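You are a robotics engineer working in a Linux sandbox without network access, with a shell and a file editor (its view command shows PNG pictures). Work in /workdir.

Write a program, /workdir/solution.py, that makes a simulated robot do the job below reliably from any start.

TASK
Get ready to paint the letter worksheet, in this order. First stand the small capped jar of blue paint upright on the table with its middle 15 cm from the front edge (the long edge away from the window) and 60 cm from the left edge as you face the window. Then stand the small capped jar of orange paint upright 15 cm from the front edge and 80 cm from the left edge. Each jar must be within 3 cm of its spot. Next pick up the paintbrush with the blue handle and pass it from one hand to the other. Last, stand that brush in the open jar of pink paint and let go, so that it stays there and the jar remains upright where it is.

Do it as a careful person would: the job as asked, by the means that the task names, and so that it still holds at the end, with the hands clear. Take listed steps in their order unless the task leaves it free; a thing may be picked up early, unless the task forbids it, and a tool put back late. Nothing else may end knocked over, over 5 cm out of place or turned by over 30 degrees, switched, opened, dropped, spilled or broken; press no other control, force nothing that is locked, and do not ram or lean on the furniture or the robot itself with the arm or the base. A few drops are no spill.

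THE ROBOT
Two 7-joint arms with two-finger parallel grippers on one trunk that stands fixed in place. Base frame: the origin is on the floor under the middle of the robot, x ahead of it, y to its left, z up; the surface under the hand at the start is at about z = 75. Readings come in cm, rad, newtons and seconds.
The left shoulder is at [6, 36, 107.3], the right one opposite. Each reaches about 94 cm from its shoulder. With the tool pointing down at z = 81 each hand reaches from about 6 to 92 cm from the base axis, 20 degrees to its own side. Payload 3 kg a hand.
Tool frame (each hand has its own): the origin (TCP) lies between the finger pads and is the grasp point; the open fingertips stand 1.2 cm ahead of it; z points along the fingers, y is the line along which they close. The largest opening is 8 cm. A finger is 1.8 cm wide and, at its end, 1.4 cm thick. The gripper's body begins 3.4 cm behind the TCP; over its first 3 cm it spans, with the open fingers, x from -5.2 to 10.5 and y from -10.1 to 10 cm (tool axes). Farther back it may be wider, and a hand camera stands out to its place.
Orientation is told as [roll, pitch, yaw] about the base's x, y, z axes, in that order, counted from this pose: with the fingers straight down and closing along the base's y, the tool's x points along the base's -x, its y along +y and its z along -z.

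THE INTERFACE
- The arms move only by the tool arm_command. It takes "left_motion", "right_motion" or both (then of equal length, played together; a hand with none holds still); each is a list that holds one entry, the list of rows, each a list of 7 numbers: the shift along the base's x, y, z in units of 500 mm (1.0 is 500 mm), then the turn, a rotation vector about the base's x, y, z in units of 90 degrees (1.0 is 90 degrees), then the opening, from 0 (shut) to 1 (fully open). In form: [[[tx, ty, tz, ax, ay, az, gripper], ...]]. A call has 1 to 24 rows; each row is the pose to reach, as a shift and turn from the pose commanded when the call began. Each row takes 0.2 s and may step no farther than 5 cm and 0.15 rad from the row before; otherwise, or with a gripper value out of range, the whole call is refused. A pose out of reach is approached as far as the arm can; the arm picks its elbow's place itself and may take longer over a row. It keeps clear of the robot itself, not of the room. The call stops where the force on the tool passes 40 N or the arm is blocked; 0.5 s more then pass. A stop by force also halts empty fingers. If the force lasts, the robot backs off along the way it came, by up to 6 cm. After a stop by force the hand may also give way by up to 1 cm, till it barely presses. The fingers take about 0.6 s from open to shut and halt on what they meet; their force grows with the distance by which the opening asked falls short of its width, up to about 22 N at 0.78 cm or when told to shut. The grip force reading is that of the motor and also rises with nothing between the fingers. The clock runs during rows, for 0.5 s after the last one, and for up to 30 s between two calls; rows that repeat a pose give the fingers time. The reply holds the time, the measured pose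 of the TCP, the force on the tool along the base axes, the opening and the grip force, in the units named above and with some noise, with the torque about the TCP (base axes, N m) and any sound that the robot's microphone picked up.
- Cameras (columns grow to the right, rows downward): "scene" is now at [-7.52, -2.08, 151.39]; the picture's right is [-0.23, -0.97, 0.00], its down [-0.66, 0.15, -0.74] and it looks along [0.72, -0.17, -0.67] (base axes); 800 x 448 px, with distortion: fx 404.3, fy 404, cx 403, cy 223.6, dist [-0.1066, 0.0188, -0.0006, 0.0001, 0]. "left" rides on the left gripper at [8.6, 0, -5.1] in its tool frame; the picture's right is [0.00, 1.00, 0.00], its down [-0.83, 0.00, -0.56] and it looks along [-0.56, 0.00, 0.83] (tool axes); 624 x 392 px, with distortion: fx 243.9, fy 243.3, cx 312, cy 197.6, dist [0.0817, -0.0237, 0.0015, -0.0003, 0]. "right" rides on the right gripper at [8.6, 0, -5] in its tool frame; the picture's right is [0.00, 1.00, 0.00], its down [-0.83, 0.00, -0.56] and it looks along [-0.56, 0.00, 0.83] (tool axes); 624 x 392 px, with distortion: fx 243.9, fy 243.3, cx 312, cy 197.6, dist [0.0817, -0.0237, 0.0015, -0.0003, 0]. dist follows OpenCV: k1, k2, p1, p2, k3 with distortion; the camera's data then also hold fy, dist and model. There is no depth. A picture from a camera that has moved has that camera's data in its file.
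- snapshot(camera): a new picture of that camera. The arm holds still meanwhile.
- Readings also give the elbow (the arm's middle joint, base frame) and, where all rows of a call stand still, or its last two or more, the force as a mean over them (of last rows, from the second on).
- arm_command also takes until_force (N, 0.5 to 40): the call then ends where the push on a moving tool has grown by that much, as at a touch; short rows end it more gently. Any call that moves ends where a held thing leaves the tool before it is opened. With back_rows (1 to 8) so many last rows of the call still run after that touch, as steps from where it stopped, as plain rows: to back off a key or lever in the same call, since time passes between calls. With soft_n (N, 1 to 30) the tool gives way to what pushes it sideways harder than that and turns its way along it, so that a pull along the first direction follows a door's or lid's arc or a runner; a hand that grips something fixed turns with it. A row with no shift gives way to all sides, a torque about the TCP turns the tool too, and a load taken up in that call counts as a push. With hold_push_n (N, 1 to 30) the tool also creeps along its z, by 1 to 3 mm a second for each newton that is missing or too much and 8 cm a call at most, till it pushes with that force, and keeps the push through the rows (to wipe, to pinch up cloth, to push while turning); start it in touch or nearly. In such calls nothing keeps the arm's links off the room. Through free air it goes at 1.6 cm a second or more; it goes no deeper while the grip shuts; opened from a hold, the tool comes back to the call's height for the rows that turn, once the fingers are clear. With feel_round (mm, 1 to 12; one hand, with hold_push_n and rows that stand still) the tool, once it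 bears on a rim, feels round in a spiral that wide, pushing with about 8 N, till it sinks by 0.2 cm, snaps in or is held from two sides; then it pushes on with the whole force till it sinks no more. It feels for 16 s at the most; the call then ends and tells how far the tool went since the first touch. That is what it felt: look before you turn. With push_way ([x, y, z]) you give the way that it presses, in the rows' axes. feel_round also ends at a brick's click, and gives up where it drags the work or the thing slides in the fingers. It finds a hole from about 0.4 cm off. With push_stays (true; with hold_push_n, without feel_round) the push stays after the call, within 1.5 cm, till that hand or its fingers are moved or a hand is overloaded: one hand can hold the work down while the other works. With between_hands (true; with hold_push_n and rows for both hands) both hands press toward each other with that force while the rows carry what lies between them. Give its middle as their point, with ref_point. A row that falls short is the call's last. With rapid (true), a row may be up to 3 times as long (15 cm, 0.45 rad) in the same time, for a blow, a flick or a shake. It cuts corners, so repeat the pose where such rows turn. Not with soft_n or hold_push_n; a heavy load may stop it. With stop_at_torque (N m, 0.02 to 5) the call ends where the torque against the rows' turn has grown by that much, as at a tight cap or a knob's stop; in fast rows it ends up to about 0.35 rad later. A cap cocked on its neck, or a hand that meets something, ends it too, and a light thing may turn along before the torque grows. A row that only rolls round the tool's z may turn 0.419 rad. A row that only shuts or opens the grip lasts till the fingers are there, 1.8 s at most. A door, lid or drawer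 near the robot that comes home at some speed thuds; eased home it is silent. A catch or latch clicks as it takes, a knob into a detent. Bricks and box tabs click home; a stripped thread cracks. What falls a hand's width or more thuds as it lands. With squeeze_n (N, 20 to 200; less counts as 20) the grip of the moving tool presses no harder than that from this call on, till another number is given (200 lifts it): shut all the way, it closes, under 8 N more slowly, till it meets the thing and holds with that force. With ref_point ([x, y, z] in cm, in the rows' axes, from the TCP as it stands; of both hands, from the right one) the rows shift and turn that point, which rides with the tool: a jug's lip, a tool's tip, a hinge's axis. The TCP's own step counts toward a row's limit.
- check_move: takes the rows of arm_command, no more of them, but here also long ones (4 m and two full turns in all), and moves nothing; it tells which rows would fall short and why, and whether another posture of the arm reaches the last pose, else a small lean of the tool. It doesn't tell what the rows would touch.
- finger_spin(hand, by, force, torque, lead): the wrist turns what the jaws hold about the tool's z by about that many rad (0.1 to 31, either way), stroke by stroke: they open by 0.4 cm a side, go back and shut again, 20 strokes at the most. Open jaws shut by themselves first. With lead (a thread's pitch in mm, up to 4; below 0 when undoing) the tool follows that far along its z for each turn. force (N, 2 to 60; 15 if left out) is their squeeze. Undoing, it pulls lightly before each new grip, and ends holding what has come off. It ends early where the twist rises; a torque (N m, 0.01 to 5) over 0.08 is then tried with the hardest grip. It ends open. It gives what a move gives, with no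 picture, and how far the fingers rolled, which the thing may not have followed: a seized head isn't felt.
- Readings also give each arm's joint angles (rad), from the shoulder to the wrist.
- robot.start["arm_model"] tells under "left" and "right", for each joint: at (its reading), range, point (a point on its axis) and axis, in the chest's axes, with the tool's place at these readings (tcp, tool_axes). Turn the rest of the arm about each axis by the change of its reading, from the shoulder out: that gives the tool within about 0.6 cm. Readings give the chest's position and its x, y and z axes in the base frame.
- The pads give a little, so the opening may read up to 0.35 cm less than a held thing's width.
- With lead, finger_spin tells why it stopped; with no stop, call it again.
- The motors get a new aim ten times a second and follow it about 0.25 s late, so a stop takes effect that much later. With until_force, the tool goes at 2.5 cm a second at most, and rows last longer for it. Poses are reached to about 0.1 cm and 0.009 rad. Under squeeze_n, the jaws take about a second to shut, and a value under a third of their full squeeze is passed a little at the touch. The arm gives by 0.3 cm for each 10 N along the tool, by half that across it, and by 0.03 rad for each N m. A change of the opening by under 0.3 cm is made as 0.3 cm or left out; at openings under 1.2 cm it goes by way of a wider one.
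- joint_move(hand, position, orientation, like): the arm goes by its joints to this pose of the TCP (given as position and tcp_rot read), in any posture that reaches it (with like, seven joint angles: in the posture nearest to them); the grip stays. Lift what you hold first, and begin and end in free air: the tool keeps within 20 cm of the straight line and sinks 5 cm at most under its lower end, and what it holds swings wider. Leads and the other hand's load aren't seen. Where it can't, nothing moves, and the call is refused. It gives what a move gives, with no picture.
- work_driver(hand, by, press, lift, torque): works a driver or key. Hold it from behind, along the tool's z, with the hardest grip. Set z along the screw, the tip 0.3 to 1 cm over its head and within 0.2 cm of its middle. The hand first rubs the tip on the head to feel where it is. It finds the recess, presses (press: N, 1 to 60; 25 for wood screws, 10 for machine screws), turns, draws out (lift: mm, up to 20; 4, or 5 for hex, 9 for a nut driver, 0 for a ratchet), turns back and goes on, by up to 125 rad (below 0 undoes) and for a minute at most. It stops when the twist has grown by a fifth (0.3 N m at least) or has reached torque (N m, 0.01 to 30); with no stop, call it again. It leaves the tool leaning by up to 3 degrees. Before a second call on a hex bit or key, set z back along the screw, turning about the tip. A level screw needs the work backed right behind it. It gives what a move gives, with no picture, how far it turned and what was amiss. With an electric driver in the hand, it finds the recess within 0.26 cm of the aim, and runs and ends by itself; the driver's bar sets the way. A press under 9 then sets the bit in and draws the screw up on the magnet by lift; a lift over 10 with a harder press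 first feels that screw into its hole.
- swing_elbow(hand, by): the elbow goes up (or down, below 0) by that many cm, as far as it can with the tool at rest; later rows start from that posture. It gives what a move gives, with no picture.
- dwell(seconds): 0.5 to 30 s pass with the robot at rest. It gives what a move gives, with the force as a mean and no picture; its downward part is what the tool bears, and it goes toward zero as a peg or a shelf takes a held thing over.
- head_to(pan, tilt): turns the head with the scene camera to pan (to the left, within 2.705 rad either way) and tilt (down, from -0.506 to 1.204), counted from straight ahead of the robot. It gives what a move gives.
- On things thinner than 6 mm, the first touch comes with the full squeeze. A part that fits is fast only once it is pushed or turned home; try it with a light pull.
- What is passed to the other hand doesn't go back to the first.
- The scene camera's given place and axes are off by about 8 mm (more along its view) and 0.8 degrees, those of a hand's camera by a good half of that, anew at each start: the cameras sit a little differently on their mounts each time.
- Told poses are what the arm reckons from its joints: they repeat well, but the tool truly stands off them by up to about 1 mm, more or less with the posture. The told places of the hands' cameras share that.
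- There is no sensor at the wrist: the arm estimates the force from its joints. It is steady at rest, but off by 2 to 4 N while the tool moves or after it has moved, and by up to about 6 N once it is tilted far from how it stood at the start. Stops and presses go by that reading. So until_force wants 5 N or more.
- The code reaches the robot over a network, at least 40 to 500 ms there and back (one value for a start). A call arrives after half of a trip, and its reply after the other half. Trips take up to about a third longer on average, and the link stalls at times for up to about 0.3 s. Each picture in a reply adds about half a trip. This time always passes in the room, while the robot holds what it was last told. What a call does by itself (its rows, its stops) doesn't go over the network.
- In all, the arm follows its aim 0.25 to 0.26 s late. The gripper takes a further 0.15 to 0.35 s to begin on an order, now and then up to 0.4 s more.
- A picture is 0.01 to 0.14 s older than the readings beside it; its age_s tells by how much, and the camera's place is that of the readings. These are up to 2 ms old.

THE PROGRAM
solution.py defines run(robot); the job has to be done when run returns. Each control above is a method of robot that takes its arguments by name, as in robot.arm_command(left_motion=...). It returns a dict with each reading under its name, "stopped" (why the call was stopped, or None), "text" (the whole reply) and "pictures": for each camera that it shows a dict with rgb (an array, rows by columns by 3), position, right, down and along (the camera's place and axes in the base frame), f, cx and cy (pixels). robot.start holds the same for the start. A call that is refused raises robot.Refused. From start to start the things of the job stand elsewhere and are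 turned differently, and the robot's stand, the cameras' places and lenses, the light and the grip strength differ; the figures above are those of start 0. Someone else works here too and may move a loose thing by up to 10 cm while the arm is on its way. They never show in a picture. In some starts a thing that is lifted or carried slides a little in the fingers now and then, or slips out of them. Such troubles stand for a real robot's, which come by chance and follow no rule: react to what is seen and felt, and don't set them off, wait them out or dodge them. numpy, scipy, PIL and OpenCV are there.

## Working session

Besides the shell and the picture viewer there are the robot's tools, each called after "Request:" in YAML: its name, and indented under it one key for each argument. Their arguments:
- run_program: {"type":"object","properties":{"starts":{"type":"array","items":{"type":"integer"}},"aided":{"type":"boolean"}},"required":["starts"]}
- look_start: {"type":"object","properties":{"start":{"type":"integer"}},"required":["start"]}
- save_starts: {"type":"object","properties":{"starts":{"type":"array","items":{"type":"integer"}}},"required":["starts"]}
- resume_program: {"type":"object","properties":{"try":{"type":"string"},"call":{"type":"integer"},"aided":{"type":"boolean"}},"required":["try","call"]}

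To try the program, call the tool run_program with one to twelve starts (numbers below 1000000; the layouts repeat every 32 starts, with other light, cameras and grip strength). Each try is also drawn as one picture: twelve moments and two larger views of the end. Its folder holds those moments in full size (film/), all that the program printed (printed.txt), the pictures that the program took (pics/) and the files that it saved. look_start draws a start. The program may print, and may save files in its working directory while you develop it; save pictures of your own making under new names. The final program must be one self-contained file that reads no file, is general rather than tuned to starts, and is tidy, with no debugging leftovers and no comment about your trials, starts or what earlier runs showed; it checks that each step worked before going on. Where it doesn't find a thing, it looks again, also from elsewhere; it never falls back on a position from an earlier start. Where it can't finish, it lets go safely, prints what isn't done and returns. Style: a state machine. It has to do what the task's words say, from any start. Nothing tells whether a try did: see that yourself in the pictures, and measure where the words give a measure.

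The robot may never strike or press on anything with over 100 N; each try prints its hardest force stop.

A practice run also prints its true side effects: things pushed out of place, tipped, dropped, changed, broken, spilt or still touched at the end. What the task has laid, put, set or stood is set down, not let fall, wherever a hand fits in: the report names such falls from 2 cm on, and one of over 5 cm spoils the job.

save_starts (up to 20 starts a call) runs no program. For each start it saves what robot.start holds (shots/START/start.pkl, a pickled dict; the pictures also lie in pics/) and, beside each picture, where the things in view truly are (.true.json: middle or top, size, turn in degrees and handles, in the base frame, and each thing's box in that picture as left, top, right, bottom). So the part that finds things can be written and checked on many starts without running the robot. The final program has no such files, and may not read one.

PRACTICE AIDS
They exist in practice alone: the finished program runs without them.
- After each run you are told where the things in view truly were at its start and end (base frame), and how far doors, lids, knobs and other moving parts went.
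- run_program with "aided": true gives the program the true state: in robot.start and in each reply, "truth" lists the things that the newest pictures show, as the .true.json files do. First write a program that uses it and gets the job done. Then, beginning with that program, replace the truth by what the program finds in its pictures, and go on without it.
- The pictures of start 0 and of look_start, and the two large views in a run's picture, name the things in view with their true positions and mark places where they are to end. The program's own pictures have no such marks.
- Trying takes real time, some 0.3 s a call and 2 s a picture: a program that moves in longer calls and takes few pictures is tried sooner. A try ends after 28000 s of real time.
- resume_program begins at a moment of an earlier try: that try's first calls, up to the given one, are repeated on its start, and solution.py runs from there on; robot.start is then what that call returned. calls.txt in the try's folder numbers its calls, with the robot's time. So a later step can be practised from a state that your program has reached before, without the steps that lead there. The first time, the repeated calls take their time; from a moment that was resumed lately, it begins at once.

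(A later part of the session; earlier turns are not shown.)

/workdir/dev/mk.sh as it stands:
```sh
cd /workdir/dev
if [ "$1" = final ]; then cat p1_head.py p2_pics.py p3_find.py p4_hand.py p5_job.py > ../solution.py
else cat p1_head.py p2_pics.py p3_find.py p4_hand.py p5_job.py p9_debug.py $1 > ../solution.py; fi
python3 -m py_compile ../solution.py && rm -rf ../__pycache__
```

```bash
cd /workdir/dev; sed -n 1,280p p5_job.py
```

```text
# ----------------------------------------------------------------------------------------- job

# A pose to grip in and what speaks against it; `turned` are axes that the hand takes there afterward.
Grasp = namedtuple("Grasp", "place axes opening cost turned", defaults=[None])

MIDDLE = np.array([60.0, 0.0, TABLE_HEIGHT])
PARK = {"left": (40.0, 48.0, 102.0), "right": (42.0, -46.0, 102.0)}
SURVEY = {"left": [((45, 58, 100), 0.9, (0, 0)), ((48, 14, 100), -1.57, (0, 0)), ((58, 10, 98), -2.8, (0, 0)),
                   ((60, 12, 96), -0.8, (0.3, 0.3)), ((56, 12, 96), 0.0, (0, 0))],
          "right": [((48, -10, 100), 1.57, (0, 0)), ((58, -8, 98), 2.8, (0, 0)),
                    ((60, -8, 96), 0.8, (-0.3, 0.3)), ((54, -8, 96), 0.0, (0, 0))]}
LOOKOUTS = [(45, 10), (68, 15), (68, -12), (45, -22), (45, 35)]
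HOVER = 13.0                    # height of the TCP over the table for close looks and for travel
LIFT = JAR_HEIGHT + 0.6
JAR_GRIP_HEIGHT, JAR_OPENING = 2.6, 4.6
PITCH_TO_LYING_JAR, RIGHTING_TURN = 0.75, 1.25    # as far as the table lets the hand lean; the jar rocks up the rest
HANDOVER, HANDOVER_AZIMUTH, END_GRIP = (46.0, -20.0), 1.26, 2.4
SLANT = 0.2
PATIENCE = 8


def in_hand(hand, brush):
    """A gripped brush in tool axes; it lies midway between the fingers."""
    flat = np.array([1.0, 0.0, 1.0])
    return Brush((brush.tip - hand.place) @ hand.axes * flat, unit(brush.way @ hand.axes * flat))


def in_room(hand, held):
    return Brush(hand.place + hand.axes @ held.tip, hand.axes @ held.way)


class Job:
    """The state machine. Each state is a method that does one step, checks it and returns the next
    state. A step that goes wrong raises Setback, which leads to `recover`."""

    def __init__(self, robot):
        self.link = Link(robot)
        self.left, self.right = self.link.hands
        self.views = [hand.view(robot.start["pictures"][hand.name]) for hand in self.link.hands]
        self.table, self.spots = TABLE_HEIGHT, None
        self.last_seen = {}
        self.jar = self.brush = self.held = self.obstacles = self.grasp = self.delivery = None
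        self.failed_grasps, self.set_down, self.jar_moves = [], set(), 0
        self.done = dict.fromkeys(["survey", "blue jar", "orange jar", "pass", "brush in jar", "check"], False)
        self.setbacks = Counter()

    def run(self):
        state = self.choose
        while state:
            try:
                state = state()
            except Setback as setback:
                print(f"{state.__name__}: {setback}")
                if isinstance(setback, Slipped):
                    self.last_seen[setback.thing] = setback.place
                self.setbacks[self.step] += 1
                state = self.recover if self.setbacks[self.step] <= PATIENCE else self.give_up

    @property
    def step(self):
        return next((step for step, done in self.done.items() if not done), None)

    @property
    def colour(self):
        return self.step.split()[0]

    # Moving about and searching.

    def rise(self, hand):
        if hand.place[2] < self.table + HOVER - 1:
            hand.move(level(hand.place, self.table + HOVER), pace=0.6)

    def park(self, hand):
        if np.linalg.norm(hand.place - PARK[hand.name]) > 1:
            self.rise(hand)
            hand.move(PARK[hand.name], tool_axes(0.0), opening=None if hand.load else FULL_GAP)

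    def make_way(self, hand):
        self.park(self.right if hand is self.left else self.left)

    def watch(self, hand, target, turn, height=HOVER):
        """A view from over the target, or from as near as the arm gets, turned from the arm's line."""
        place = level(target, self.table + height)
        axes = tool_axes(hand.bearing(place) + turn)
        place -= 2.0 * heading(hand.bearing(place) + turn)
        place -= max(hand.stretch(place, axes) - hand.STRETCH + 1, 0) * 1.05 * heading(hand.bearing(place))
        self.rise(hand)
        hand.move(place, axes, opening=None if hand.load else FULL_GAP, pace=0.7 if hand.load else 1.0)
        return hand.look()

    def leads(self, hand, thing, glimpse):
        """Places where a thing may be: where it was last, then wherever wider views show it."""
        last = [self.last_seen[thing]] if thing in self.last_seen else []
        yield from last
        for turn in (0.0, 1.5 * SIDE[hand.name]):
            for target in last + LOOKOUTS:
                lead = glimpse(self.watch(hand, target, turn, 24.0))
                if lead is not None:
                    yield lead

    def locate(self, hand, thing, glimpse, measure):
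        """Find a thing and measure it in two close views. Returns the result and those views."""
        self.make_way(hand)
        for target in self.leads(hand, thing, glimpse):
            for turns in ((0.9, -0.7), (-1.3, 0.2)):
                views = [self.watch(hand, target, turn) for turn in turns]
                found = measure(views, target)
                if found is not None:
                    return found, views
                target = next((lead for lead in map(glimpse, views[::-1]) if lead is not None), None)
                if target is None:
                    break
        self.last_seen.pop(thing, None)
        raise Setback(f"the {thing} is not to be found")

    def glimpse_cap(self, view, colour):
        return find_cap(view, colour, level(view.place, self.table + JAR_HEIGHT), (80, 80))

    def glimpse_jar(self, view):
        jar = find_capped_jar([view], self.colour, level(view.place, self.table), (80, 80))
        return None if jar is None else jar.middle

    def glimpse_mouth(self, view):
        return find_mouth(view, level(view.place, self.table + MOUTH_HEIGHT), (72, 72))

    def glimpse_brush(self, view):
        handle = trace_handle(view, Plane(level(MIDDLE, self.table + 0.3), (76, 110), 0.1))
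        return None if handle is None else (2 * handle.neck + handle.end) / 3

    def map_obstacles(self, views, ends, radius):
        glass = find_glass(self.views + views, level(np.mean(ends, axis=0), self.table + GLASS_HEIGHT), (54, 54))
        self.obstacles = Obstacles(views, glass, self.table, ends, radius)

    def choose_grasp(self, hand, grasps):
        """Take the grasp with the most room, at the least cost, that is in reach and has not failed
        before, and bring the hand over it."""
        def poses(grasp):
            return [(grasp.place, grasp.axes)] + ([] if grasp.turned is None else [(grasp.place + UP, grasp.turned)])

        def merit(grasp):
            room = min(self.obstacles.room(place + gripper_outline(grasp.opening) @ axes.T) for place, axes in poses(grasp))
            failures = sum(max(1 - apart(grasp.place, old.place) / 2.5, 0) for old in self.failed_grasps
                           if np.trace(grasp.axes.T @ old.axes) > 2.8)
            return min(room, 0.7) - grasp.cost - 0.4 * failures
        grasps = [grasp for grasp in grasps if all(hand.reaches(*pose) for pose in poses(grasp))]
        if not grasps:
            raise Setback(f"no grasp is in the {hand.name} hand's reach")
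        self.grasp = max(grasps, key=merit)
        hand.move(level(self.grasp.place, self.table + HOVER), self.grasp.axes, opening=self.grasp.opening)
        return self.grasp

    def descend(self, hand, place, step, leeway=0.3):
        """Feel down to a place on the way to the grasp."""
        if hand.feel(place - hand.place, step) and hand.place[2] > place[2] + leeway:
            self.failed_grasps.append(self.grasp)
            raise Setback(f"the {hand.name} hand met something on the way down")

    def take(self, hand, thing, least, most):
        """Shut the fingers, check by their gap that they hold the thing, and lift it clear of the jars."""
        hand.grip(0.0)
        if not least < hand.gap < most:
            self.failed_grasps.append(self.grasp)
            hand.grip(self.grasp.opening)
            raise Setback(f"the {hand.name} hand's fingers did not close on the {thing}")
        hand.load = thing
        self.set_down.discard(thing)
        hand.move(hand.place + LIFT * UP, pace=0.3)

    def measure_held(self, holder, watcher, by_end=False):
        """Look with one hand at how the other one holds the brush."""
        expected = in_room(holder, self.held)
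        brush = find_brush(watcher.look(), expected, holder.axes[:, 1], by_end)
        if brush is None or np.linalg.norm(np.cross(brush.tip - holder.place, brush.way)) > 2.0:
            raise Setback(f"the brush doesn't show in the {holder.name} hand")
        self.held = in_hand(holder, brush)
        return in_room(holder, self.held)

    # The states.

    def choose(self):
        return {"survey": self.survey, "blue jar": self.find_jar, "orange jar": self.find_jar,
                "pass": self.find_brush, "brush in jar": self.find_brush, "check": self.check_all,
                None: self.finish}[self.step]

    def survey(self):
        """Look over the table, fit the cameras' mounts, and find the edges, the spots and the things."""
        shift = self.setbacks["survey"] * np.array([-1.5, 1.0, 0.5])
        for hand in self.link.hands:
            self.make_way(hand)
            for place, yaw, tilt in SURVEY[hand.name]:
                hand.move(place + shift, tool_axes(yaw, tilt), opening=FULL_GAP)
                self.views.append(hand.look())
        self.views = self.views[-18:]
        fit = calibrate(self.views, MIDDLE)
        if fit is None:
            raise Setback("the views of the table don't agree")
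        errors, self.table = fit
        self.left.mount_error, self.right.mount_error = errors["left"], errors["right"]
        edges = [find_edge(self.views, self.table, -X, (48, 10), 45), find_edge(self.views, self.table, Y, (55, 58), 25)]
        if None in edges or abs(edges[0].normal @ edges[1].normal) > 0.08:
            raise Setback("the table's front and left edges don't both show")
        normals, offsets = np.array([edge.normal[:2] for edge in edges]), np.array([edge.offset for edge in edges])
        self.spots = {colour: level(np.linalg.solve(normals, offsets + distances), self.table)
                      for colour, distances in SPOTS.items()}
        glimpses = {"blue jar": lambda view: self.glimpse_cap(view, "blue"),
                    "orange jar": lambda view: self.glimpse_cap(view, "orange"),
                    "pink jar": self.glimpse_mouth, "brush": self.glimpse_brush}
        for thing, glimpse in glimpses.items():
            leads = list(itertools.islice((lead for lead in map(glimpse, self.views[::-1]) if lead is not None), 3))
            if leads:
                self.last_seen[thing] = np.median(leads, axis=0)
        plane = Plane(level(MIDDLE, self.table + 0.3), (76, 110), 0.1)
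        handles = [handle for handle in (trace_handle(view, plane) for view in self.views[-7:]) if handle]
        if handles:
            neck, end = min(handles, key=lambda handle: abs(apart(handle.neck, handle.end) - HANDLE_LENGTH))[:2]
            self.brush = Brush(neck - HEAD_LENGTH * unit(end - neck), unit(end - neck))
        self.done["survey"] = True
        return self.choose

    def find_jar(self):
        """Find the jar, wherever and however it is. This is also the check after setting it down."""
        self.jar, views = self.locate(self.left, self.step, self.glimpse_jar, lambda views, target: find_capped_jar(
            views, self.colour, level(target, self.table), (18, 18)))
        middle, axis = self.jar
        self.last_seen[self.step] = middle
        if axis[2] and self.step in self.set_down and apart(middle, self.spots[self.colour]) < SPOT_TOLERANCE:
            self.done[self.step] = True
            return self.choose
        self.map_obstacles(views, (middle - 0.5 * axis, middle + 0.5 * axis), JAR_RADIUS)
        return self.pick_jar if axis[2] else self.pick_lying_jar

    def pick_jar(self):
        hand, cap = self.left, level(self.jar.middle, self.table + JAR_HEIGHT)
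        bearing = hand.bearing(cap)
        grasp = self.choose_grasp(hand, [
            Grasp(level(cap, self.table + JAR_GRIP_HEIGHT), tool_axes(bearing + turn, leaning(bearing, lean)),
                  JAR_OPENING, 0.05 * abs(turn) + 3 * lean)
            for turn in np.arange(-3.3, 1.6, 0.15) for lean in (0.0, 0.12, 0.24)])
        self.descend(hand, grasp.place + 4 * UP, 0.5)
        now = find_cap(hand.look(), self.colour, cap, (24, 24))
        if now is None or apart(now, cap) > 0.4:
            self.last_seen[self.step] = cap if now is None else now
            raise Setback(f"the {self.step} is no longer where it was")
        self.descend(hand, grasp.place, 0.25)
        self.delivery = self.set_down_jar
        self.take(hand, self.step, 2 * JAR_RADIUS - 0.5, 2 * JAR_RADIUS + 0.4)
        return self.delivery

    def pick_lying_jar(self):
        """Grip a fallen jar from over its cap, to right it; where there is no room for that, from above."""
        hand, (middle, axis) = self.left, self.jar
        slanting = axes_from(-axis, -np.cos(PITCH_TO_LYING_JAR) * UP - np.sin(PITCH_TO_LYING_JAR) * axis)
        righting = Rotation.from_rotvec(RIGHTING_TURN * np.cross(axis, UP)).as_matrix()
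        grasps = [Grasp(middle + 0.5 * axis + 0.3 * UP, slanting, JAR_OPENING, 0.0, righting @ slanting)]
        for side, (x, opening) in itertools.product((1, -1), ((axis, JAR_OPENING), (np.cross(UP, axis), JAR_OPENING + 0.7))):
            grasps.append(Grasp(middle + 0.3 * UP, axes_from(side * x, -UP), opening, 0.4 + 2 * self.jar_moves))
        grasp = self.choose_grasp(hand, grasps)
        self.descend(hand, grasp.place + 4 * UP, 0.5)
        self.descend(hand, grasp.place, 0.2, leeway=0.5)
        self.delivery = self.move_lying_jar if grasp.turned is None else self.right_jar
        self.take(hand, self.step, 2 * JAR_RADIUS - 0.6, JAR_HEIGHT + 0.3)
        return self.delivery

    def move_lying_jar(self):
        """Lay the jar on its spot, where there is room, across the arm's line."""
        hand, spot = self.left, self.free_spot()
        turn = hand.bearing(spot) - np.pi / 2 - angle_of(self.jar.axis)
        hand.move(level(spot, self.grasp.place[2] + LIFT), tool_axes(yaw_and_tilt(self.grasp.axes)[0] + turn), pace=0.4)
        self.jar_moves += 1
        self.lower_jar(self.grasp.place[2])
        return self.find_jar

    def right_jar(self):
        self.left.move(self.grasp.place + LIFT * UP, self.grasp.turned, pace=0.4)
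        self.jar_moves = 0
        self.lower_jar(self.grasp.place[2] + 1.0)
        return self.find_jar

    def free_spot(self):
        """The jar's spot, or a point within its tolerance if the brush lies there."""
```

```bash
cd /workdir/dev; sed -n 281,540p p5_job.py
```

```text
        spot = self.spots[self.colour]
        if self.brush is None:
            return spot
        along = np.clip((spot - self.brush.tip) @ self.brush.way, 0, BRUSH_LENGTH)
        away = level(spot - self.brush.tip - along * self.brush.way, 0.0)
        return spot + np.clip(JAR_RADIUS + 0.8 - np.linalg.norm(away), 0, SPOT_TOLERANCE - 0.2) * unit(away + 1e-6 * X)

    def lower_jar(self, height):
        """Lower the held jar till the table bears it, with the TCP at about this height, and let go."""
        hand = self.left
        self.last_seen[hand.load] = hand.place
        if hand.place[2] > height + 1.6:
            hand.feel(level(hand.place, height + 1.5) - hand.place, 0.25)
        if not hand.feel(level(hand.place, height - 1.0) - hand.place, 0.08):
            raise Setback("the jar did not meet the table")
        hand.grip(self.grasp.opening)
        hand.move(hand.place + 4 * UP, pace=0.3)

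    def set_down_jar(self):
        self.left.move(level(self.free_spot(), self.grasp.place[2] + LIFT), pace=0.4)
        self.lower_jar(self.grasp.place[2])
        self.set_down.add(self.step)
        return self.find_jar

    def find_brush(self):
        hand = self.left if self.done["pass"] else self.right
        self.brush, views = self.locate(hand, "brush", self.glimpse_brush, lambda views, target: find_resting_brush(
            views, Plane(level(target, self.table + BRUSH_RADIUS), (40, 40), 0.07)))
        tip, way = self.brush
        self.last_seen["brush"] = tip + 9 * way
        self.map_obstacles(views, (tip, tip + BRUSH_LENGTH * way), BRUSH_RADIUS)
        return self.pick_brush

    def brush_grasps(self, hand):
        """Grasps across the handle: near the head before the pass, near the end after it."""
        tip, way = self.brush
        flat = unit(level(way, 0.0))
        distances, best = (np.arange(5.5, 11.1, 0.5), 7.5) if hand is self.right else (np.arange(11.0, 16.1, 1.0), 14.0)
        for distance, side, pitch, (opening, offset) in itertools.product(
                distances, (1, -1), (0.0, 0.15, 0.3, 0.45, -0.15, -0.3),
                ((2.2, 0.0), (1.4, 0.0), (1.4, 0.15), (1.4, -0.15), (1.4, 0.28), (1.4, -0.28))):
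            axes = axes_from(side * flat, side * np.sin(pitch) * flat - np.cos(pitch) * UP)
            point = tip + distance * way + offset * axes[:, 1]
            depth = min(0.7, point[2] - self.table) - 0.9 * abs(np.sin(pitch))
            place = point - (FINGER_REACH - depth / np.cos(pitch)) * axes[:, 2]
            cost = 0.03 * abs(distance - best) + 0.1 * abs(offset)
            if hand is self.right:
                body = ((place + gripper_outline(0.0) @ axes.T - tip) @ way).max()
                if body < BRUSH_LENGTH - END_GRIP + 3.4 - 1.8:
                    yield Grasp(place, axes, opening, cost + 0.8 * abs(pitch) + 0.05 * (side > 0))
            else:
                yield Grasp(place, axes, opening, cost + 0.5 + axes[:, 2] @ way)

    def pick_brush(self):
        hand, (tip, way) = self.left if self.done["pass"] else self.right, self.brush
        place, axes = self.choose_grasp(hand, self.brush_grasps(hand))[:2]
        self.descend(hand, place + 7 * UP, 0.5)
        now = find_brush(hand.look(), self.brush, UP)
        aside = None if now is None else (now.tip - tip + ((place - tip) @ way) * (now.way - way)) @ axes[:, 1]
        if now is None or apart(now.tip, tip) > 1.0 or abs(aside) > 0.3:
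            raise Setback("the brush is no longer where it was")
        place = place + aside * axes[:, 1]
        on_table = (place + gripper_outline(0.0) @ axes.T)[:, 2].min() < self.table + 0.05
        self.descend(hand, place + 1.3 * UP, 0.3)
        self.descend(hand, place - 0.3 * on_table * UP, 0.08, leeway=0.35 + 0.15 * on_table)
        self.held = in_hand(hand, self.brush)
        self.take(hand, "brush", EMPTY_GAP, 0.8)
        self.rise(hand)
        return self.find_pink_jar if self.done["pass"] else self.pass_brush

    def hold_out(self, hand, azimuth, slope):
        """Hold the brush over the handover place, its handle pointing to the azimuth and up by `slope`."""
        way = np.cos(slope) * heading(azimuth) + np.sin(slope) * UP
        options = [aligned(self.held.way, way, heading(azimuth + side * np.pi / 2)) for side in (1, -1)]
        hand.move(level(HANDOVER, self.table + HOVER + 1), min(options, key=lambda axes: axes[2, 2]), pace=0.7)

    def pass_brush(self):
        """The right hand holds the handle up toward the left, which comes along it onto its end."""
        giver, taker = self.right, self.left
        azimuth = HANDOVER_AZIMUTH + 0.15 * np.sin(2.0 * self.setbacks["pass"])
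        self.hold_out(giver, azimuth, np.arccos(self.held.way[2]) / 2)
        brush = in_room(giver, self.held)

        def approach(ahead, aside=0.0, **options):
            axes = axes_from(heading(azimuth + np.pi / 2), -brush.way)
            taker.move(brush.tip + (BRUSH_LENGTH + ahead) * brush.way + aside * axes[:, 0], axes, **options)

        approach(7.0, 3.0, opening=3.2)
        brush = self.measure_held(giver, taker, by_end=True)
        approach(3.0)
        brush = self.measure_held(giver, taker, by_end=True)
        approach(1.8, pace=0.4)
        taker.feel(brush.tip + (BRUSH_LENGTH - END_GRIP) * brush.way - taker.place, 0.4)
        taker.grip(0.0)
        if not EMPTY_GAP < taker.gap < 0.8:
            taker.grip(3.2)
            raise Setback("the left fingers did not close on the handle")
        taker.load, self.held = "brush", in_hand(taker, brush)
        giver.grip(3.0)
        self.done["pass"] = True
        giver.move(giver.place - 12 * giver.axes[:, 2], opening=FULL_GAP, pace=0.5)
        self.measure_held(taker, giver)
        return self.find_pink_jar

    def find_pink_jar(self):
        """Look for the pink jar's mouth with the left hand, the brush hanging clear of the table's things."""
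        hand = self.left
        self.park(self.right)
        height = max(HOVER, self.held.tip[2] + 11.0)
        last = [self.last_seen["pink jar"]] if "pink jar" in self.last_seen else []
        for turn in (0.0, -1.0):
            for target in last + LOOKOUTS[:3]:
                mouth = self.glimpse_mouth(self.watch(hand, target, turn, height))
                if mouth is not None and apart(mouth, target) > 3:
                    mouth = self.glimpse_mouth(self.watch(hand, mouth, turn, height))
                if mouth is not None:
                    self.last_seen["pink jar"] = mouth
                    return self.aim_brush
        raise Setback("the pink jar is not to be found")

    @property
    def crosswise(self):
        return self.held.way[2] > -0.9

    def brush_axes(self, slant):
        """Tool axes that hold the brush bristles down and slanting: toward the shoulder if it lies along
        the fingers, away from the hand if it lies across them."""
        mouth = self.last_seen["pink jar"]
        azimuth = self.left.bearing(mouth) + (-1.1 if self.crosswise else np.pi)
        way = np.cos(slant) * UP + np.sin(slant) * heading(azimuth)
        options = [aligned(self.held.way, way, heading(azimuth + side * np.pi / 2)) for side in (-1, 1)]
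        return min(options, key=lambda axes: axes[2, 2]) if self.crosswise else options[0]

    def bring_tip(self, height, pace):
        """Bring the brush's tip over the mouth, by `height` along the line on which it goes in."""
        axes = self.brush_axes(SLANT)
        self.left.move(self.last_seen["pink jar"] + height * axes @ self.held.way, axes, self.held.tip, pace=pace)

    def check_mouth(self, tolerance):
        """Check that the pink jar still stands where it was seen, with each camera that has it in view."""
        mouth = self.last_seen["pink jar"]
        if not self.crosswise:
            now = find_mouth(self.left.look(), mouth, (24, 24))
            if now is not None:
                self.last_seen["pink jar"] = now
                if apart(now, mouth) < tolerance:
                    return
        if (self.crosswise or now is None) and shows_pink_jar(self.right.look(), mouth):
            return
        raise Setback("the pink jar is no longer where it was")

    def aim_brush(self):
        """Hold the brush over the mouth, and measure it there with the right camera from the side."""
        mouth = self.last_seen["pink jar"]
        self.bring_tip(4.5, 0.7)
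        azimuth = self.left.bearing(mouth) + (1.15 if self.crosswise else np.pi / 2) - 0.1 * (self.setbacks[self.step] % 3)
        self.right.move(mouth - 30 * heading(azimuth) + 18 * UP, tool_axes(azimuth, leaning(azimuth, 0.66)), CAMERA_OFFSET)
        self.measure_held(self.left, self.right)
        self.check_mouth(1.5)
        return self.insert_brush

    def insert_brush(self):
        hand, mouth = self.left, self.last_seen["pink jar"]
        self.bring_tip(1.5, 0.4)
        way = in_room(hand, self.held).way
        if not (hand.feel(-3.8 * way, 0.16) or hand.feel(-2.4 * way, 0.1)):
            raise Setback("the brush met no bottom")
        tip, way = self.measure_held(hand, self.right)
        if tip[2] > self.table + 1.3 or apart(tip + (mouth[2] - tip[2]) / way[2] * way, mouth) > MOUTH_RADIUS:
            raise Setback("the brush did not go into the jar")
        self.check_mouth(0.7)
        return self.release_brush

    def release_brush(self):
        """Lean the brush toward the rim, so that it has little way to sink, and let go."""
        hand = self.left
        hand.move(in_room(hand, self.held).tip + 0.1 * UP, self.brush_axes(SLANT + 0.1), self.held.tip, pace=0.2)
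        hand.grip(3.0)
        hand.move(hand.place - 7 * hand.axes[:, 2], pace=0.4)
        return self.check_brush

    def check_brush(self):
        """The right camera has to show the jar where it was, and the handle rising from its mouth."""
        mouth, view = self.last_seen["pink jar"], self.right.look()
        facing = Plane(mouth + 7 * UP, (26, 30), 0.07, UP, unit(np.cross(UP, mouth - view.place)))
        handle = trace_handle(view, facing, UP)
        if not (handle and np.linalg.norm(handle.neck - mouth) < 2.0 and handle.end[2] > mouth[2] + 5
                and shows_pink_jar(view, mouth)):
            self.last_seen["brush"] = mouth
            raise Setback("the brush does not stand in the jar")
        self.done["brush in jar"] = True
        return self.choose

    def check_all(self):
        """A last look at both spots, from well above the standing brush."""
        self.left.move(level(self.left.place, max(self.left.place[2], self.table + 24)), pace=0.6)
        self.park(self.right)
        middle = np.mean(list(self.spots.values()), axis=0)
        for colour, spot in self.spots.items():
            views = (self.watch(self.left, target, turn, 22.0) for target, turn in ((middle, 0.0), (spot, -0.7), (spot, 0.9)))
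            caps = (find_cap(view, colour, spot + JAR_HEIGHT * UP, (12, 12)) for view in views)
            if not any(cap is not None and apart(cap, spot) < SPOT_TOLERANCE + 0.3 for cap in caps):
                self.done[colour + " jar"] = False
                raise Setback(f"the {colour} jar is not on its spot")
        self.done["check"] = True
        return self.choose

    def recover(self):
        """Get clear of things, and go on from what the hands hold."""
        left, right = self.left, self.right
        if left.load in ("blue jar", "orange jar"):
            left.move(level(left.place, self.grasp.place[2] + LIFT), pace=0.3)
            return self.delivery
        if left.load and right.load:
            left.grip(3.2)
        if left.load:
            tip, way = in_room(left, self.held)
            left.move(left.place + max(self.table + 9 - tip[2], 0) * unit(way + 0.01 * UP), pace=0.4)
            return self.find_pink_jar
        if self.step == "pass" and apart(left.place, HANDOVER) < 25:
            left.move(left.place - 8 * left.axes[:, 2], pace=0.5)
            self.park(left)
        self.rise(left)
        self.rise(right)
        return self.pass_brush if right.load else self.choose

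    def put_down(self, hand):
        if hand.load == "brush":
            self.make_way(hand)
            self.hold_out(hand, HANDOVER_AZIMUTH, 0.0 if self.crosswise else 0.45)
            hand.feel(-(HOVER + 1) * UP, 0.2)
            hand.grip(2.2)
        elif hand.load:
            self.lower_jar(self.grasp.place[2])

    def give_up(self):
        for action, hand in itertools.product((self.put_down, self.park), self.link.hands):
            try:
                action(hand)
            except Setback as setback:
                print(f"give_up: {setback}")
        print("Not done:", ", ".join(step for step, done in self.done.items() if not done))

    def finish(self):
        for hand in self.link.hands:
            self.park(hand)
        print("The job is done.")


def run(robot):
    Job(robot).run()
```

View /workdir/runs/010_start16/film.png

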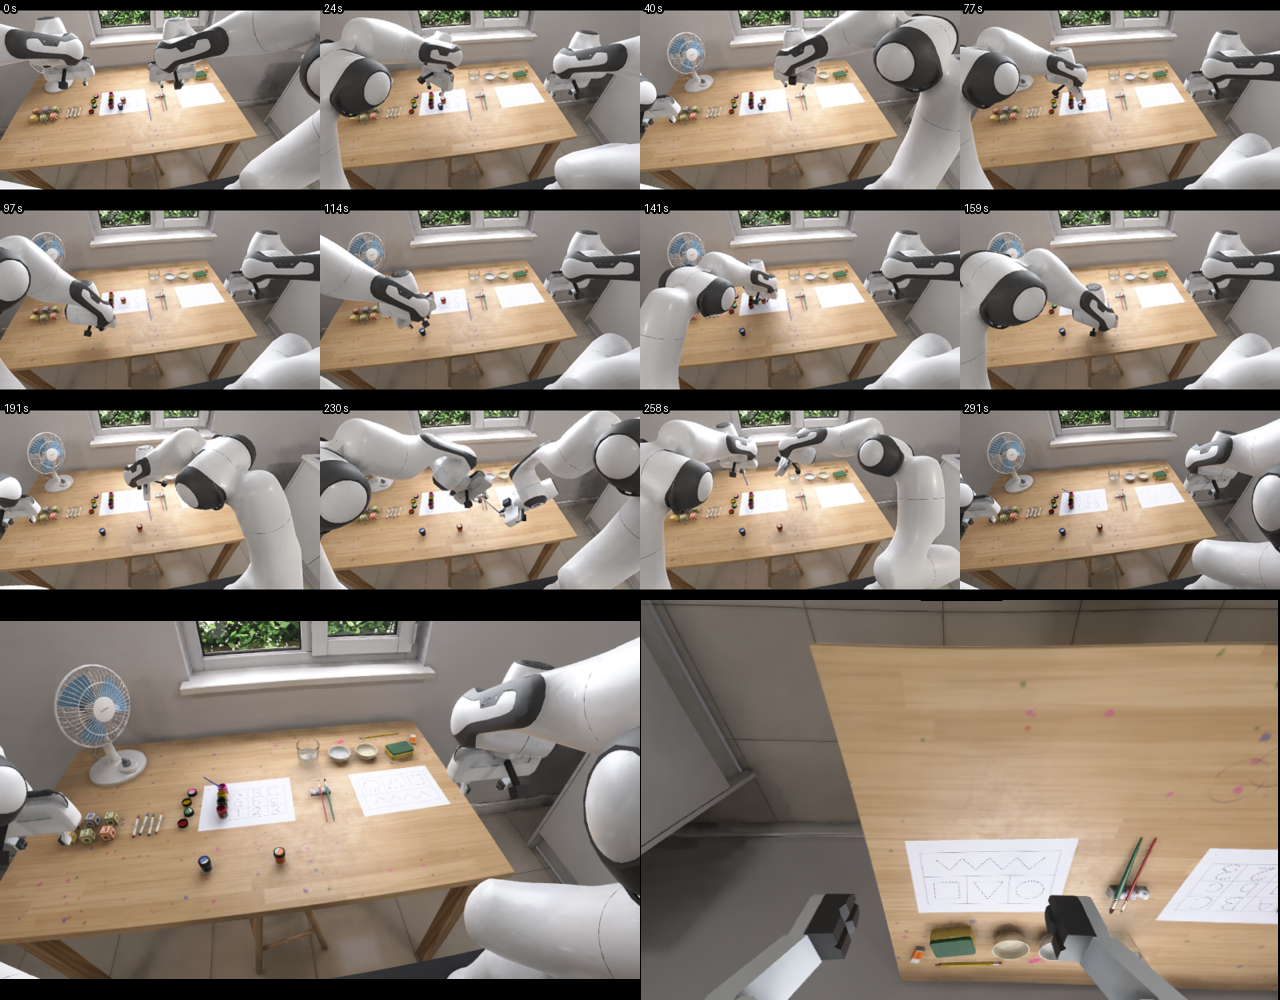

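```bash
cd /workdir/dev; sh mk.sh
```

```text
(no output)
```

Request:
run_program:
  starts: [19,20,22,23,24,25,26,27,29,30,31,53]

```text
start 19: the program ran to its end; ended at 280 s after 122 calls; force stops 0; side effects: none; picture: runs/011_start19/film.png
truly, at the start (base frame, cm): 
truly, at the end (base frame, cm): paint jar middle [44.2, 16.9, 76.8], turned -49.0 degrees; painting table top [70.0, 5.0, 75.0], turned -90.0 degrees; paint jar middle [44.0, -3.1, 76.8], turned 148.0 degrees; round brush middle [70.2, 14.7, 83.2], turned -16.0 degrees; paint jar middle [73.9, 13.7, 76.8], turned -90.0 degrees; number block middle [59.9, 48.0, 76.7], turned -93.0 degrees; number block middle [59.5, 54.2, 76.7], turned -78.0 degrees; number block middle [59.9, 60.4, 76.7], turned -95.0 degrees; crayon middle [63.0, 40.5, 75.4], turned 3.0 degrees; letter block middle [66.0, 48.6, 76.7], turned -86.0 degrees; crayon middle [63.6, 38.1, 75.4], turned -4.0 degrees; crayon middle [63.0, 35.7, 75.4], turned 2.0 degrees; shape worksheet middle [67.5, -45.0, 75.0], its own corners [[56.5, -30.5, 75.0], [57.5, -60.2, 75.0], [78.5, -59.5, 75.0], [77.5, -29.8, 75.0]], 100% lying open; letter block middle [66.4, 54.8, 76.7], turned -99.0 degrees; crayon middle [63.6, 33.3, 75.4], turned -2.0 degrees; letter block middle [66.0, 61.0, 76.7], turned -83.0 degrees
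pick_jar: the left hand lost the blue jar
The job is done.

start 20: the program ran to its end; ended at 529 s after 225 calls; force stops 0; side effects: none; picture: runs/011_start20/film.png
truly, at the start (base frame, cm): 
truly, at the end (base frame, cm): paint jar middle [44.0, 16.9, 76.8], turned -55.0 degrees; painting table top [70.0, 5.0, 75.0], turned -90.0 degrees; paint jar middle [44.0, -3.1, 76.8], turned 148.0 degrees; round brush middle [63.5, 6.0, 76.6], turned -105.0 degrees; paint jar middle [73.9, 13.7, 76.8], turned -90.0 degrees; number block middle [59.9, 48.0, 76.7], turned -93.0 degrees; number block middle [59.5, 54.2, 76.7], turned -78.0 degrees; number block middle [59.9, 60.4, 76.7], turned -95.0 degrees; crayon middle [63.0, 40.5, 75.4], turned 3.0 degrees; letter block middle [66.0, 48.6, 76.7], turned -86.0 degrees; crayon middle [63.6, 38.1, 75.4], turned -4.0 degrees; crayon middle [63.0, 35.7, 75.4], turned 2.0 degrees; shape worksheet middle [67.5, -45.0, 75.0], its own corners [[56.5, -30.5, 75.0], [57.5, -60.2, 75.0], [78.5, -59.5, 75.0], [77.5, -29.8, 75.0]], 100% lying open; letter block middle [66.4, 54.8, 76.7], turned -99.0 degrees; crayon middle [63.6, 33.3, 75.4], turned -2.0 degrees; letter block middle [66.0, 61.0, 76.7], turned -83.0 degrees
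pass_brush: the brush doesn't show in the right hand
find_pink_jar: the left hand lost the brush
pick_brush: the brush is no longer where it was
pick_brush: the brush is no longer where it was
pick_brush: the brush is no longer where it was
pick_brush: the brush is no longer where it was
pick_brush: the brush is no longer where it was
pick_brush: the brush is no longer where it was
pick_brush: the brush is no longer where it was
pick_brush: the brush is no longer where it was
Not done: brush in jar, check

start 22: the program ran to its end; ended at 275 s after 121 calls; force stops 0; side effects: none; picture: runs/011_start22/film.png
truly, at the start (base frame, cm): 
truly, at the end (base frame, cm): paint jar middle [44.3, 16.8, 76.8], turned -55.0 degrees; painting table top [70.0, 5.0, 75.0], turned -90.0 degrees; paint jar middle [44.3, -3.2, 76.8], turned 152.0 degrees; round brush middle [70.0, 14.7, 83.2], turned -15.0 degrees; paint jar middle [73.9, 13.6, 76.8], turned -91.0 degrees; number block middle [59.9, 48.0, 76.7], turned -93.0 degrees; number block middle [59.5, 54.2, 76.7], turned -78.0 degrees; number block middle [59.9, 60.4, 76.7], turned -95.0 degrees; crayon middle [63.0, 40.5, 75.4], turned 3.0 degrees; letter block middle [66.0, 48.6, 76.7], turned -86.0 degrees; crayon middle [63.6, 38.1, 75.4], turned -4.0 degrees; crayon middle [63.0, 35.7, 75.4], turned 2.0 degrees; shape worksheet middle [67.5, -45.0, 75.0], its own corners [[56.5, -30.5, 75.0], [57.5, -60.2, 75.0], [78.5, -59.5, 75.0], [77.5, -29.8, 75.0]], 100% lying open; letter block middle [66.4, 54.8, 76.7], turned -99.0 degrees; crayon middle [63.6, 33.3, 75.4], turned -2.0 degrees; letter block middle [66.0, 61.0, 76.7], turned -83.0 degrees
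pick_jar: the left hand lost the orange jar
The job is done.

start 23: the program ran to its end; ended at 259 s after 111 calls; force stops 0; side effects: none; picture: runs/011_start23/film.png
truly, at the start (base frame, cm): 
truly, at the end (base frame, cm): paint jar middle [39.1, 16.8, 76.8], turned -55.0 degrees; painting table top [65.0, 5.0, 75.0], turned -90.0 degrees; paint jar middle [39.2, -3.1, 76.8], turned 148.0 degrees; round brush middle [65.3, 14.9, 83.2], turned -19.0 degrees; paint jar middle [68.9, 13.7, 76.8], turned -90.0 degrees; number block middle [54.9, 48.0, 76.7], turned -93.0 degrees; number block middle [54.5, 54.2, 76.7], turned -78.0 degrees; number block middle [54.9, 60.4, 76.7], turned -95.0 degrees; crayon middle [58.0, 40.5, 75.4], turned 3.0 degrees; letter block middle [61.0, 48.6, 76.7], turned -86.0 degrees; crayon middle [58.6, 38.1, 75.4], turned -4.0 degrees; letter block middle [61.4, 54.8, 76.7], turned -99.0 degrees; shape worksheet middle [62.5, -45.0, 75.0], its own corners [[51.5, -30.5, 75.0], [52.5, -60.2, 75.0], [73.5, -59.5, 75.0], [72.5, -29.8, 75.0]], 100% lying open; crayon middle [58.0, 35.7, 75.4], turned 2.0 degrees; crayon middle [58.6, 33.3, 75.4], turned -2.0 degrees; letter block middle [61.0, 61.0, 76.7], turned -83.0 degrees
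The job is done.

start 24: the program ran to its end; ended at 359 s after 151 calls; force stops 0; side effects: jar blue tipped; picture: runs/011_start24/film.png
truly, at the start (base frame, cm): 
truly, at the end (base frame, cm): paint jar middle [58.0, 6.1, 76.6], turned -68.0 degrees; painting table top [70.0, 5.0, 75.0], turned -90.0 degrees; paint jar middle [67.2, 5.6, 76.8], turned 147.0 degrees; round brush middle [55.3, -25.7, 75.3], turned -18.0 degrees; paint jar middle [73.9, 13.6, 76.8], turned -90.0 degrees; number block middle [59.9, 48.0, 76.7], turned -93.0 degrees; number block middle [59.5, 54.2, 76.7], turned -78.0 degrees; number block middle [59.9, 60.4, 76.7], turned -95.0 degrees; crayon middle [63.0, 40.5, 75.4], turned 3.0 degrees; letter block middle [66.0, 48.6, 76.7], turned -86.0 degrees; crayon middle [63.6, 38.1, 75.4], turned -4.0 degrees; crayon middle [63.0, 35.7, 75.4], turned 2.0 degrees; shape worksheet middle [67.5, -45.0, 75.0], its own corners [[56.5, -30.5, 75.0], [57.5, -60.2, 75.0], [78.5, -59.5, 75.0], [77.5, -29.8, 75.0]], 100% lying open; letter block middle [66.4, 54.8, 76.7], turned -99.0 degrees; crayon middle [63.6, 33.3, 75.4], turned -2.0 degrees; letter block middle [66.0, 61.0, 76.7], turned -83.0 degrees
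set_down_jar: the left hand lost the blue jar
find_jar: the blue jar is not to be found
find_jar: the blue jar is not to be found
find_jar: the blue jar is not to be found
find_jar: the blue jar is not to be found
find_jar: the left hand fell short of its pose
find_jar: the left hand fell short of its pose
find_jar: the left hand fell short of its pose
find_jar: the left hand fell short of its pose
Not done: blue jar, orange jar, pass, brush in jar, check

start 25: the program ran to its end; ended at 271 s after 110 calls; force stops 0; side effects: none; picture: runs/011_start25/film.png
truly, at the start (base frame, cm): 
truly, at the end (base frame, cm): paint jar middle [44.2, 21.8, 76.8], turned -55.0 degrees; painting table top [70.0, 10.0, 75.0], turned -90.0 degrees; paint jar middle [44.2, 1.8, 76.8], turned 148.0 degrees; round brush middle [70.1, 19.5, 83.2], turned -12.0 degrees; paint jar middle [73.9, 18.7, 76.8], turned -90.0 degrees; number block middle [59.9, 53.0, 76.7], turned -93.0 degrees; number block middle [59.5, 59.2, 76.7], turned -78.0 degrees; crayon middle [63.0, 45.5, 75.4], turned 3.0 degrees; jar cap middle [44.2, 21.8, 78.3], turned -55.0 degrees; crayon middle [63.6, 43.1, 75.4], turned -4.0 degrees; crayon middle [63.0, 40.7, 75.4], turned 2.0 degrees; number block middle [59.9, 65.4, 76.7], turned -95.0 degrees; crayon middle [63.6, 38.3, 75.4], turned -2.0 degrees; letter block middle [66.0, 53.6, 76.7], turned -86.0 degrees; shape worksheet middle [67.5, -40.0, 75.0], its own corners [[56.5, -25.5, 75.0], [57.5, -55.2, 75.0], [78.5, -54.5, 75.0], [77.5, -24.8, 75.0]], 100% lying open; letter block middle [66.4, 59.8, 76.7], turned -99.0 degrees
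The job is done.

start 26: the program ran to its end; ended at 281 s after 111 calls; force stops 0; side effects: none; picture: runs/011_start26/film.png
truly, at the start (base frame, cm): 
truly, at the end (base frame, cm): 
The job is done.

start 27: the program ran to its end; ended at 301 s after 120 calls; force stops 0; side effects: none; picture: runs/011_start27/film.png
truly, at the start (base frame, cm): 
truly, at the end (base frame, cm): paint jar middle [43.9, 12.0, 76.8], turned -56.0 degrees; painting table top [70.0, 0.0, 75.0], turned -90.0 degrees; paint jar middle [43.9, -8.1, 76.8], turned 144.0 degrees; round brush middle [70.3, 10.1, 83.2], turned -22.0 degrees; paint jar middle [73.8, 8.7, 76.8], turned -90.0 degrees; number block middle [59.5, 49.2, 76.7], turned -78.0 degrees; number block middle [59.9, 43.0, 76.7], turned -93.0 degrees; number block middle [59.9, 55.4, 76.7], turned -95.0 degrees; letter block middle [66.0, 43.6, 76.7], turned -86.0 degrees; letter block middle [66.4, 49.8, 76.7], turned -99.0 degrees; crayon middle [63.0, 35.5, 75.4], turned 3.0 degrees; letter block middle [66.0, 56.0, 76.7], turned -83.0 degrees; shape worksheet middle [67.5, -50.0, 75.0], its own corners [[56.5, -35.5, 75.0], [57.5, -65.2, 75.0], [78.5, -64.5, 75.0], [77.5, -34.8, 75.0]], 100% lying open; crayon middle [63.6, 33.1, 75.4], turned -4.0 degrees; crayon middle [63.0, 30.7, 75.4], turned 2.0 degrees; crayon middle [63.6, 28.3, 75.4], turned -2.0 degrees
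pick_jar: the left hand lost the orange jar
The job is done.

start 29: the program ran to its end; ended at 271 s after 111 calls; force stops 0; side effects: none; picture: runs/011_start29/film.png
truly, at the start (base frame, cm): 
truly, at the end (base frame, cm): paint jar middle [44.3, 16.9, 76.8], turned -54.0 degrees; painting table top [70.0, 5.0, 75.0], turned -90.0 degrees; paint jar middle [44.5, -3.1, 76.8], turned 148.0 degrees; round brush middle [72.0, 13.3, 83.2], turned -19.0 degrees; paint jar middle [75.7, 12.0, 76.8], turned -180.0 degrees; number block middle [59.9, 48.0, 76.7], turned -93.0 degrees; number block middle [59.5, 54.2, 76.7], turned -78.0 degrees; number block middle [59.9, 60.4, 76.7], turned -95.0 degrees; crayon middle [63.0, 40.5, 75.4], turned 3.0 degrees; letter block middle [66.0, 48.6, 76.7], turned -86.0 degrees; crayon middle [63.6, 38.1, 75.4], turned -4.0 degrees; crayon middle [63.0, 35.7, 75.4], turned 2.0 degrees; shape worksheet middle [67.5, -45.0, 75.0], its own corners [[56.5, -30.5, 75.0], [57.5, -60.2, 75.0], [78.5, -59.5, 75.0], [77.5, -29.8, 75.0]], 100% lying open; letter block middle [66.4, 54.8, 76.7], turned -99.0 degrees; crayon middle [63.6, 33.3, 75.4], turned -2.0 degrees; letter block middle [66.0, 61.0, 76.7], turned -83.0 degrees
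The job is done.

start 30: the program ran to its end; ended at 264 s after 111 calls; force stops 0; side effects: none; picture: runs/011_start30/film.png
truly, at the start (base frame, cm): 
truly, at the end (base frame, cm): 
The job is done.

start 31: the program ran to its end; ended at 285 s after 111 calls; force stops 0; side effects: none; picture: runs/011_start31/film.png
truly, at the start (base frame, cm): 
truly, at the end (base frame, cm): paint jar middle [44.2, 22.0, 76.8], turned -54.0 degrees; painting table top [70.0, 10.0, 75.0], turned -90.0 degrees; paint jar middle [44.3, 2.0, 76.8], turned 148.0 degrees; round brush middle [70.1, 19.5, 83.2], turned -13.0 degrees; paint jar middle [73.9, 18.6, 76.8], turned -89.0 degrees; number block middle [59.9, 53.0, 76.7], turned -93.0 degrees; number block middle [59.5, 59.2, 76.7], turned -78.0 degrees; crayon middle [63.0, 45.5, 75.4], turned 3.0 degrees; jar cap middle [44.2, 22.0, 78.3], turned -54.0 degrees; crayon middle [63.6, 43.1, 75.4], turned -4.0 degrees; crayon middle [63.0, 40.7, 75.4], turned 2.0 degrees; number block middle [59.9, 65.4, 76.7], turned -95.0 degrees; crayon middle [63.6, 38.3, 75.4], turned -2.0 degrees; letter block middle [66.0, 53.6, 76.7], turned -86.0 degrees; shape worksheet middle [67.5, -40.0, 75.0], its own corners [[56.5, -25.5, 75.0], [57.5, -55.2, 75.0], [78.5, -54.5, 75.0], [77.5, -24.8, 75.0]], 100% lying open; letter block middle [66.4, 59.8, 76.7], turned -99.0 degrees
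The job is done.

start 53: the program ran to its end; ended at 316 s after 135 calls; force stops 0; side effects: none; picture: runs/011_start53/film.png
truly, at the start (base frame, cm): 
truly, at the end (base frame, cm): paint jar middle [44.1, 21.8, 76.8], turned -55.0 degrees; painting table top [70.0, 10.0, 75.0], turned -90.0 degrees; paint jar middle [44.1, 1.8, 76.8], turned 148.0 degrees; round brush middle [69.6, 19.7, 83.3], turned -14.0 degrees; paint jar middle [73.8, 18.6, 76.8], turned -91.0 degrees; number block middle [59.9, 53.0, 76.7], turned -93.0 degrees; number block middle [59.5, 59.2, 76.7], turned -78.0 degrees; crayon middle [63.0, 45.5, 75.4], turned 3.0 degrees; jar cap middle [44.1, 21.8, 78.3], turned -55.0 degrees; crayon middle [63.6, 43.1, 75.4], turned -4.0 degrees; crayon middle [63.0, 40.7, 75.4], turned 2.0 degrees; number block middle [59.9, 65.4, 76.7], turned -95.0 degrees; crayon middle [63.6, 38.3, 75.4], turned -2.0 degrees; letter block middle [66.0, 53.6, 76.7], turned -86.0 degrees; shape worksheet middle [67.5, -40.0, 75.0], its own corners [[56.5, -25.5, 75.0], [57.5, -55.2, 75.0], [78.5, -54.5, 75.0], [77.5, -24.8, 75.0]], 100% lying open; letter block middle [66.4, 59.8, 76.7], turned -99.0 degrees
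pass_brush: the right hand lost the brush
The job is done.
```

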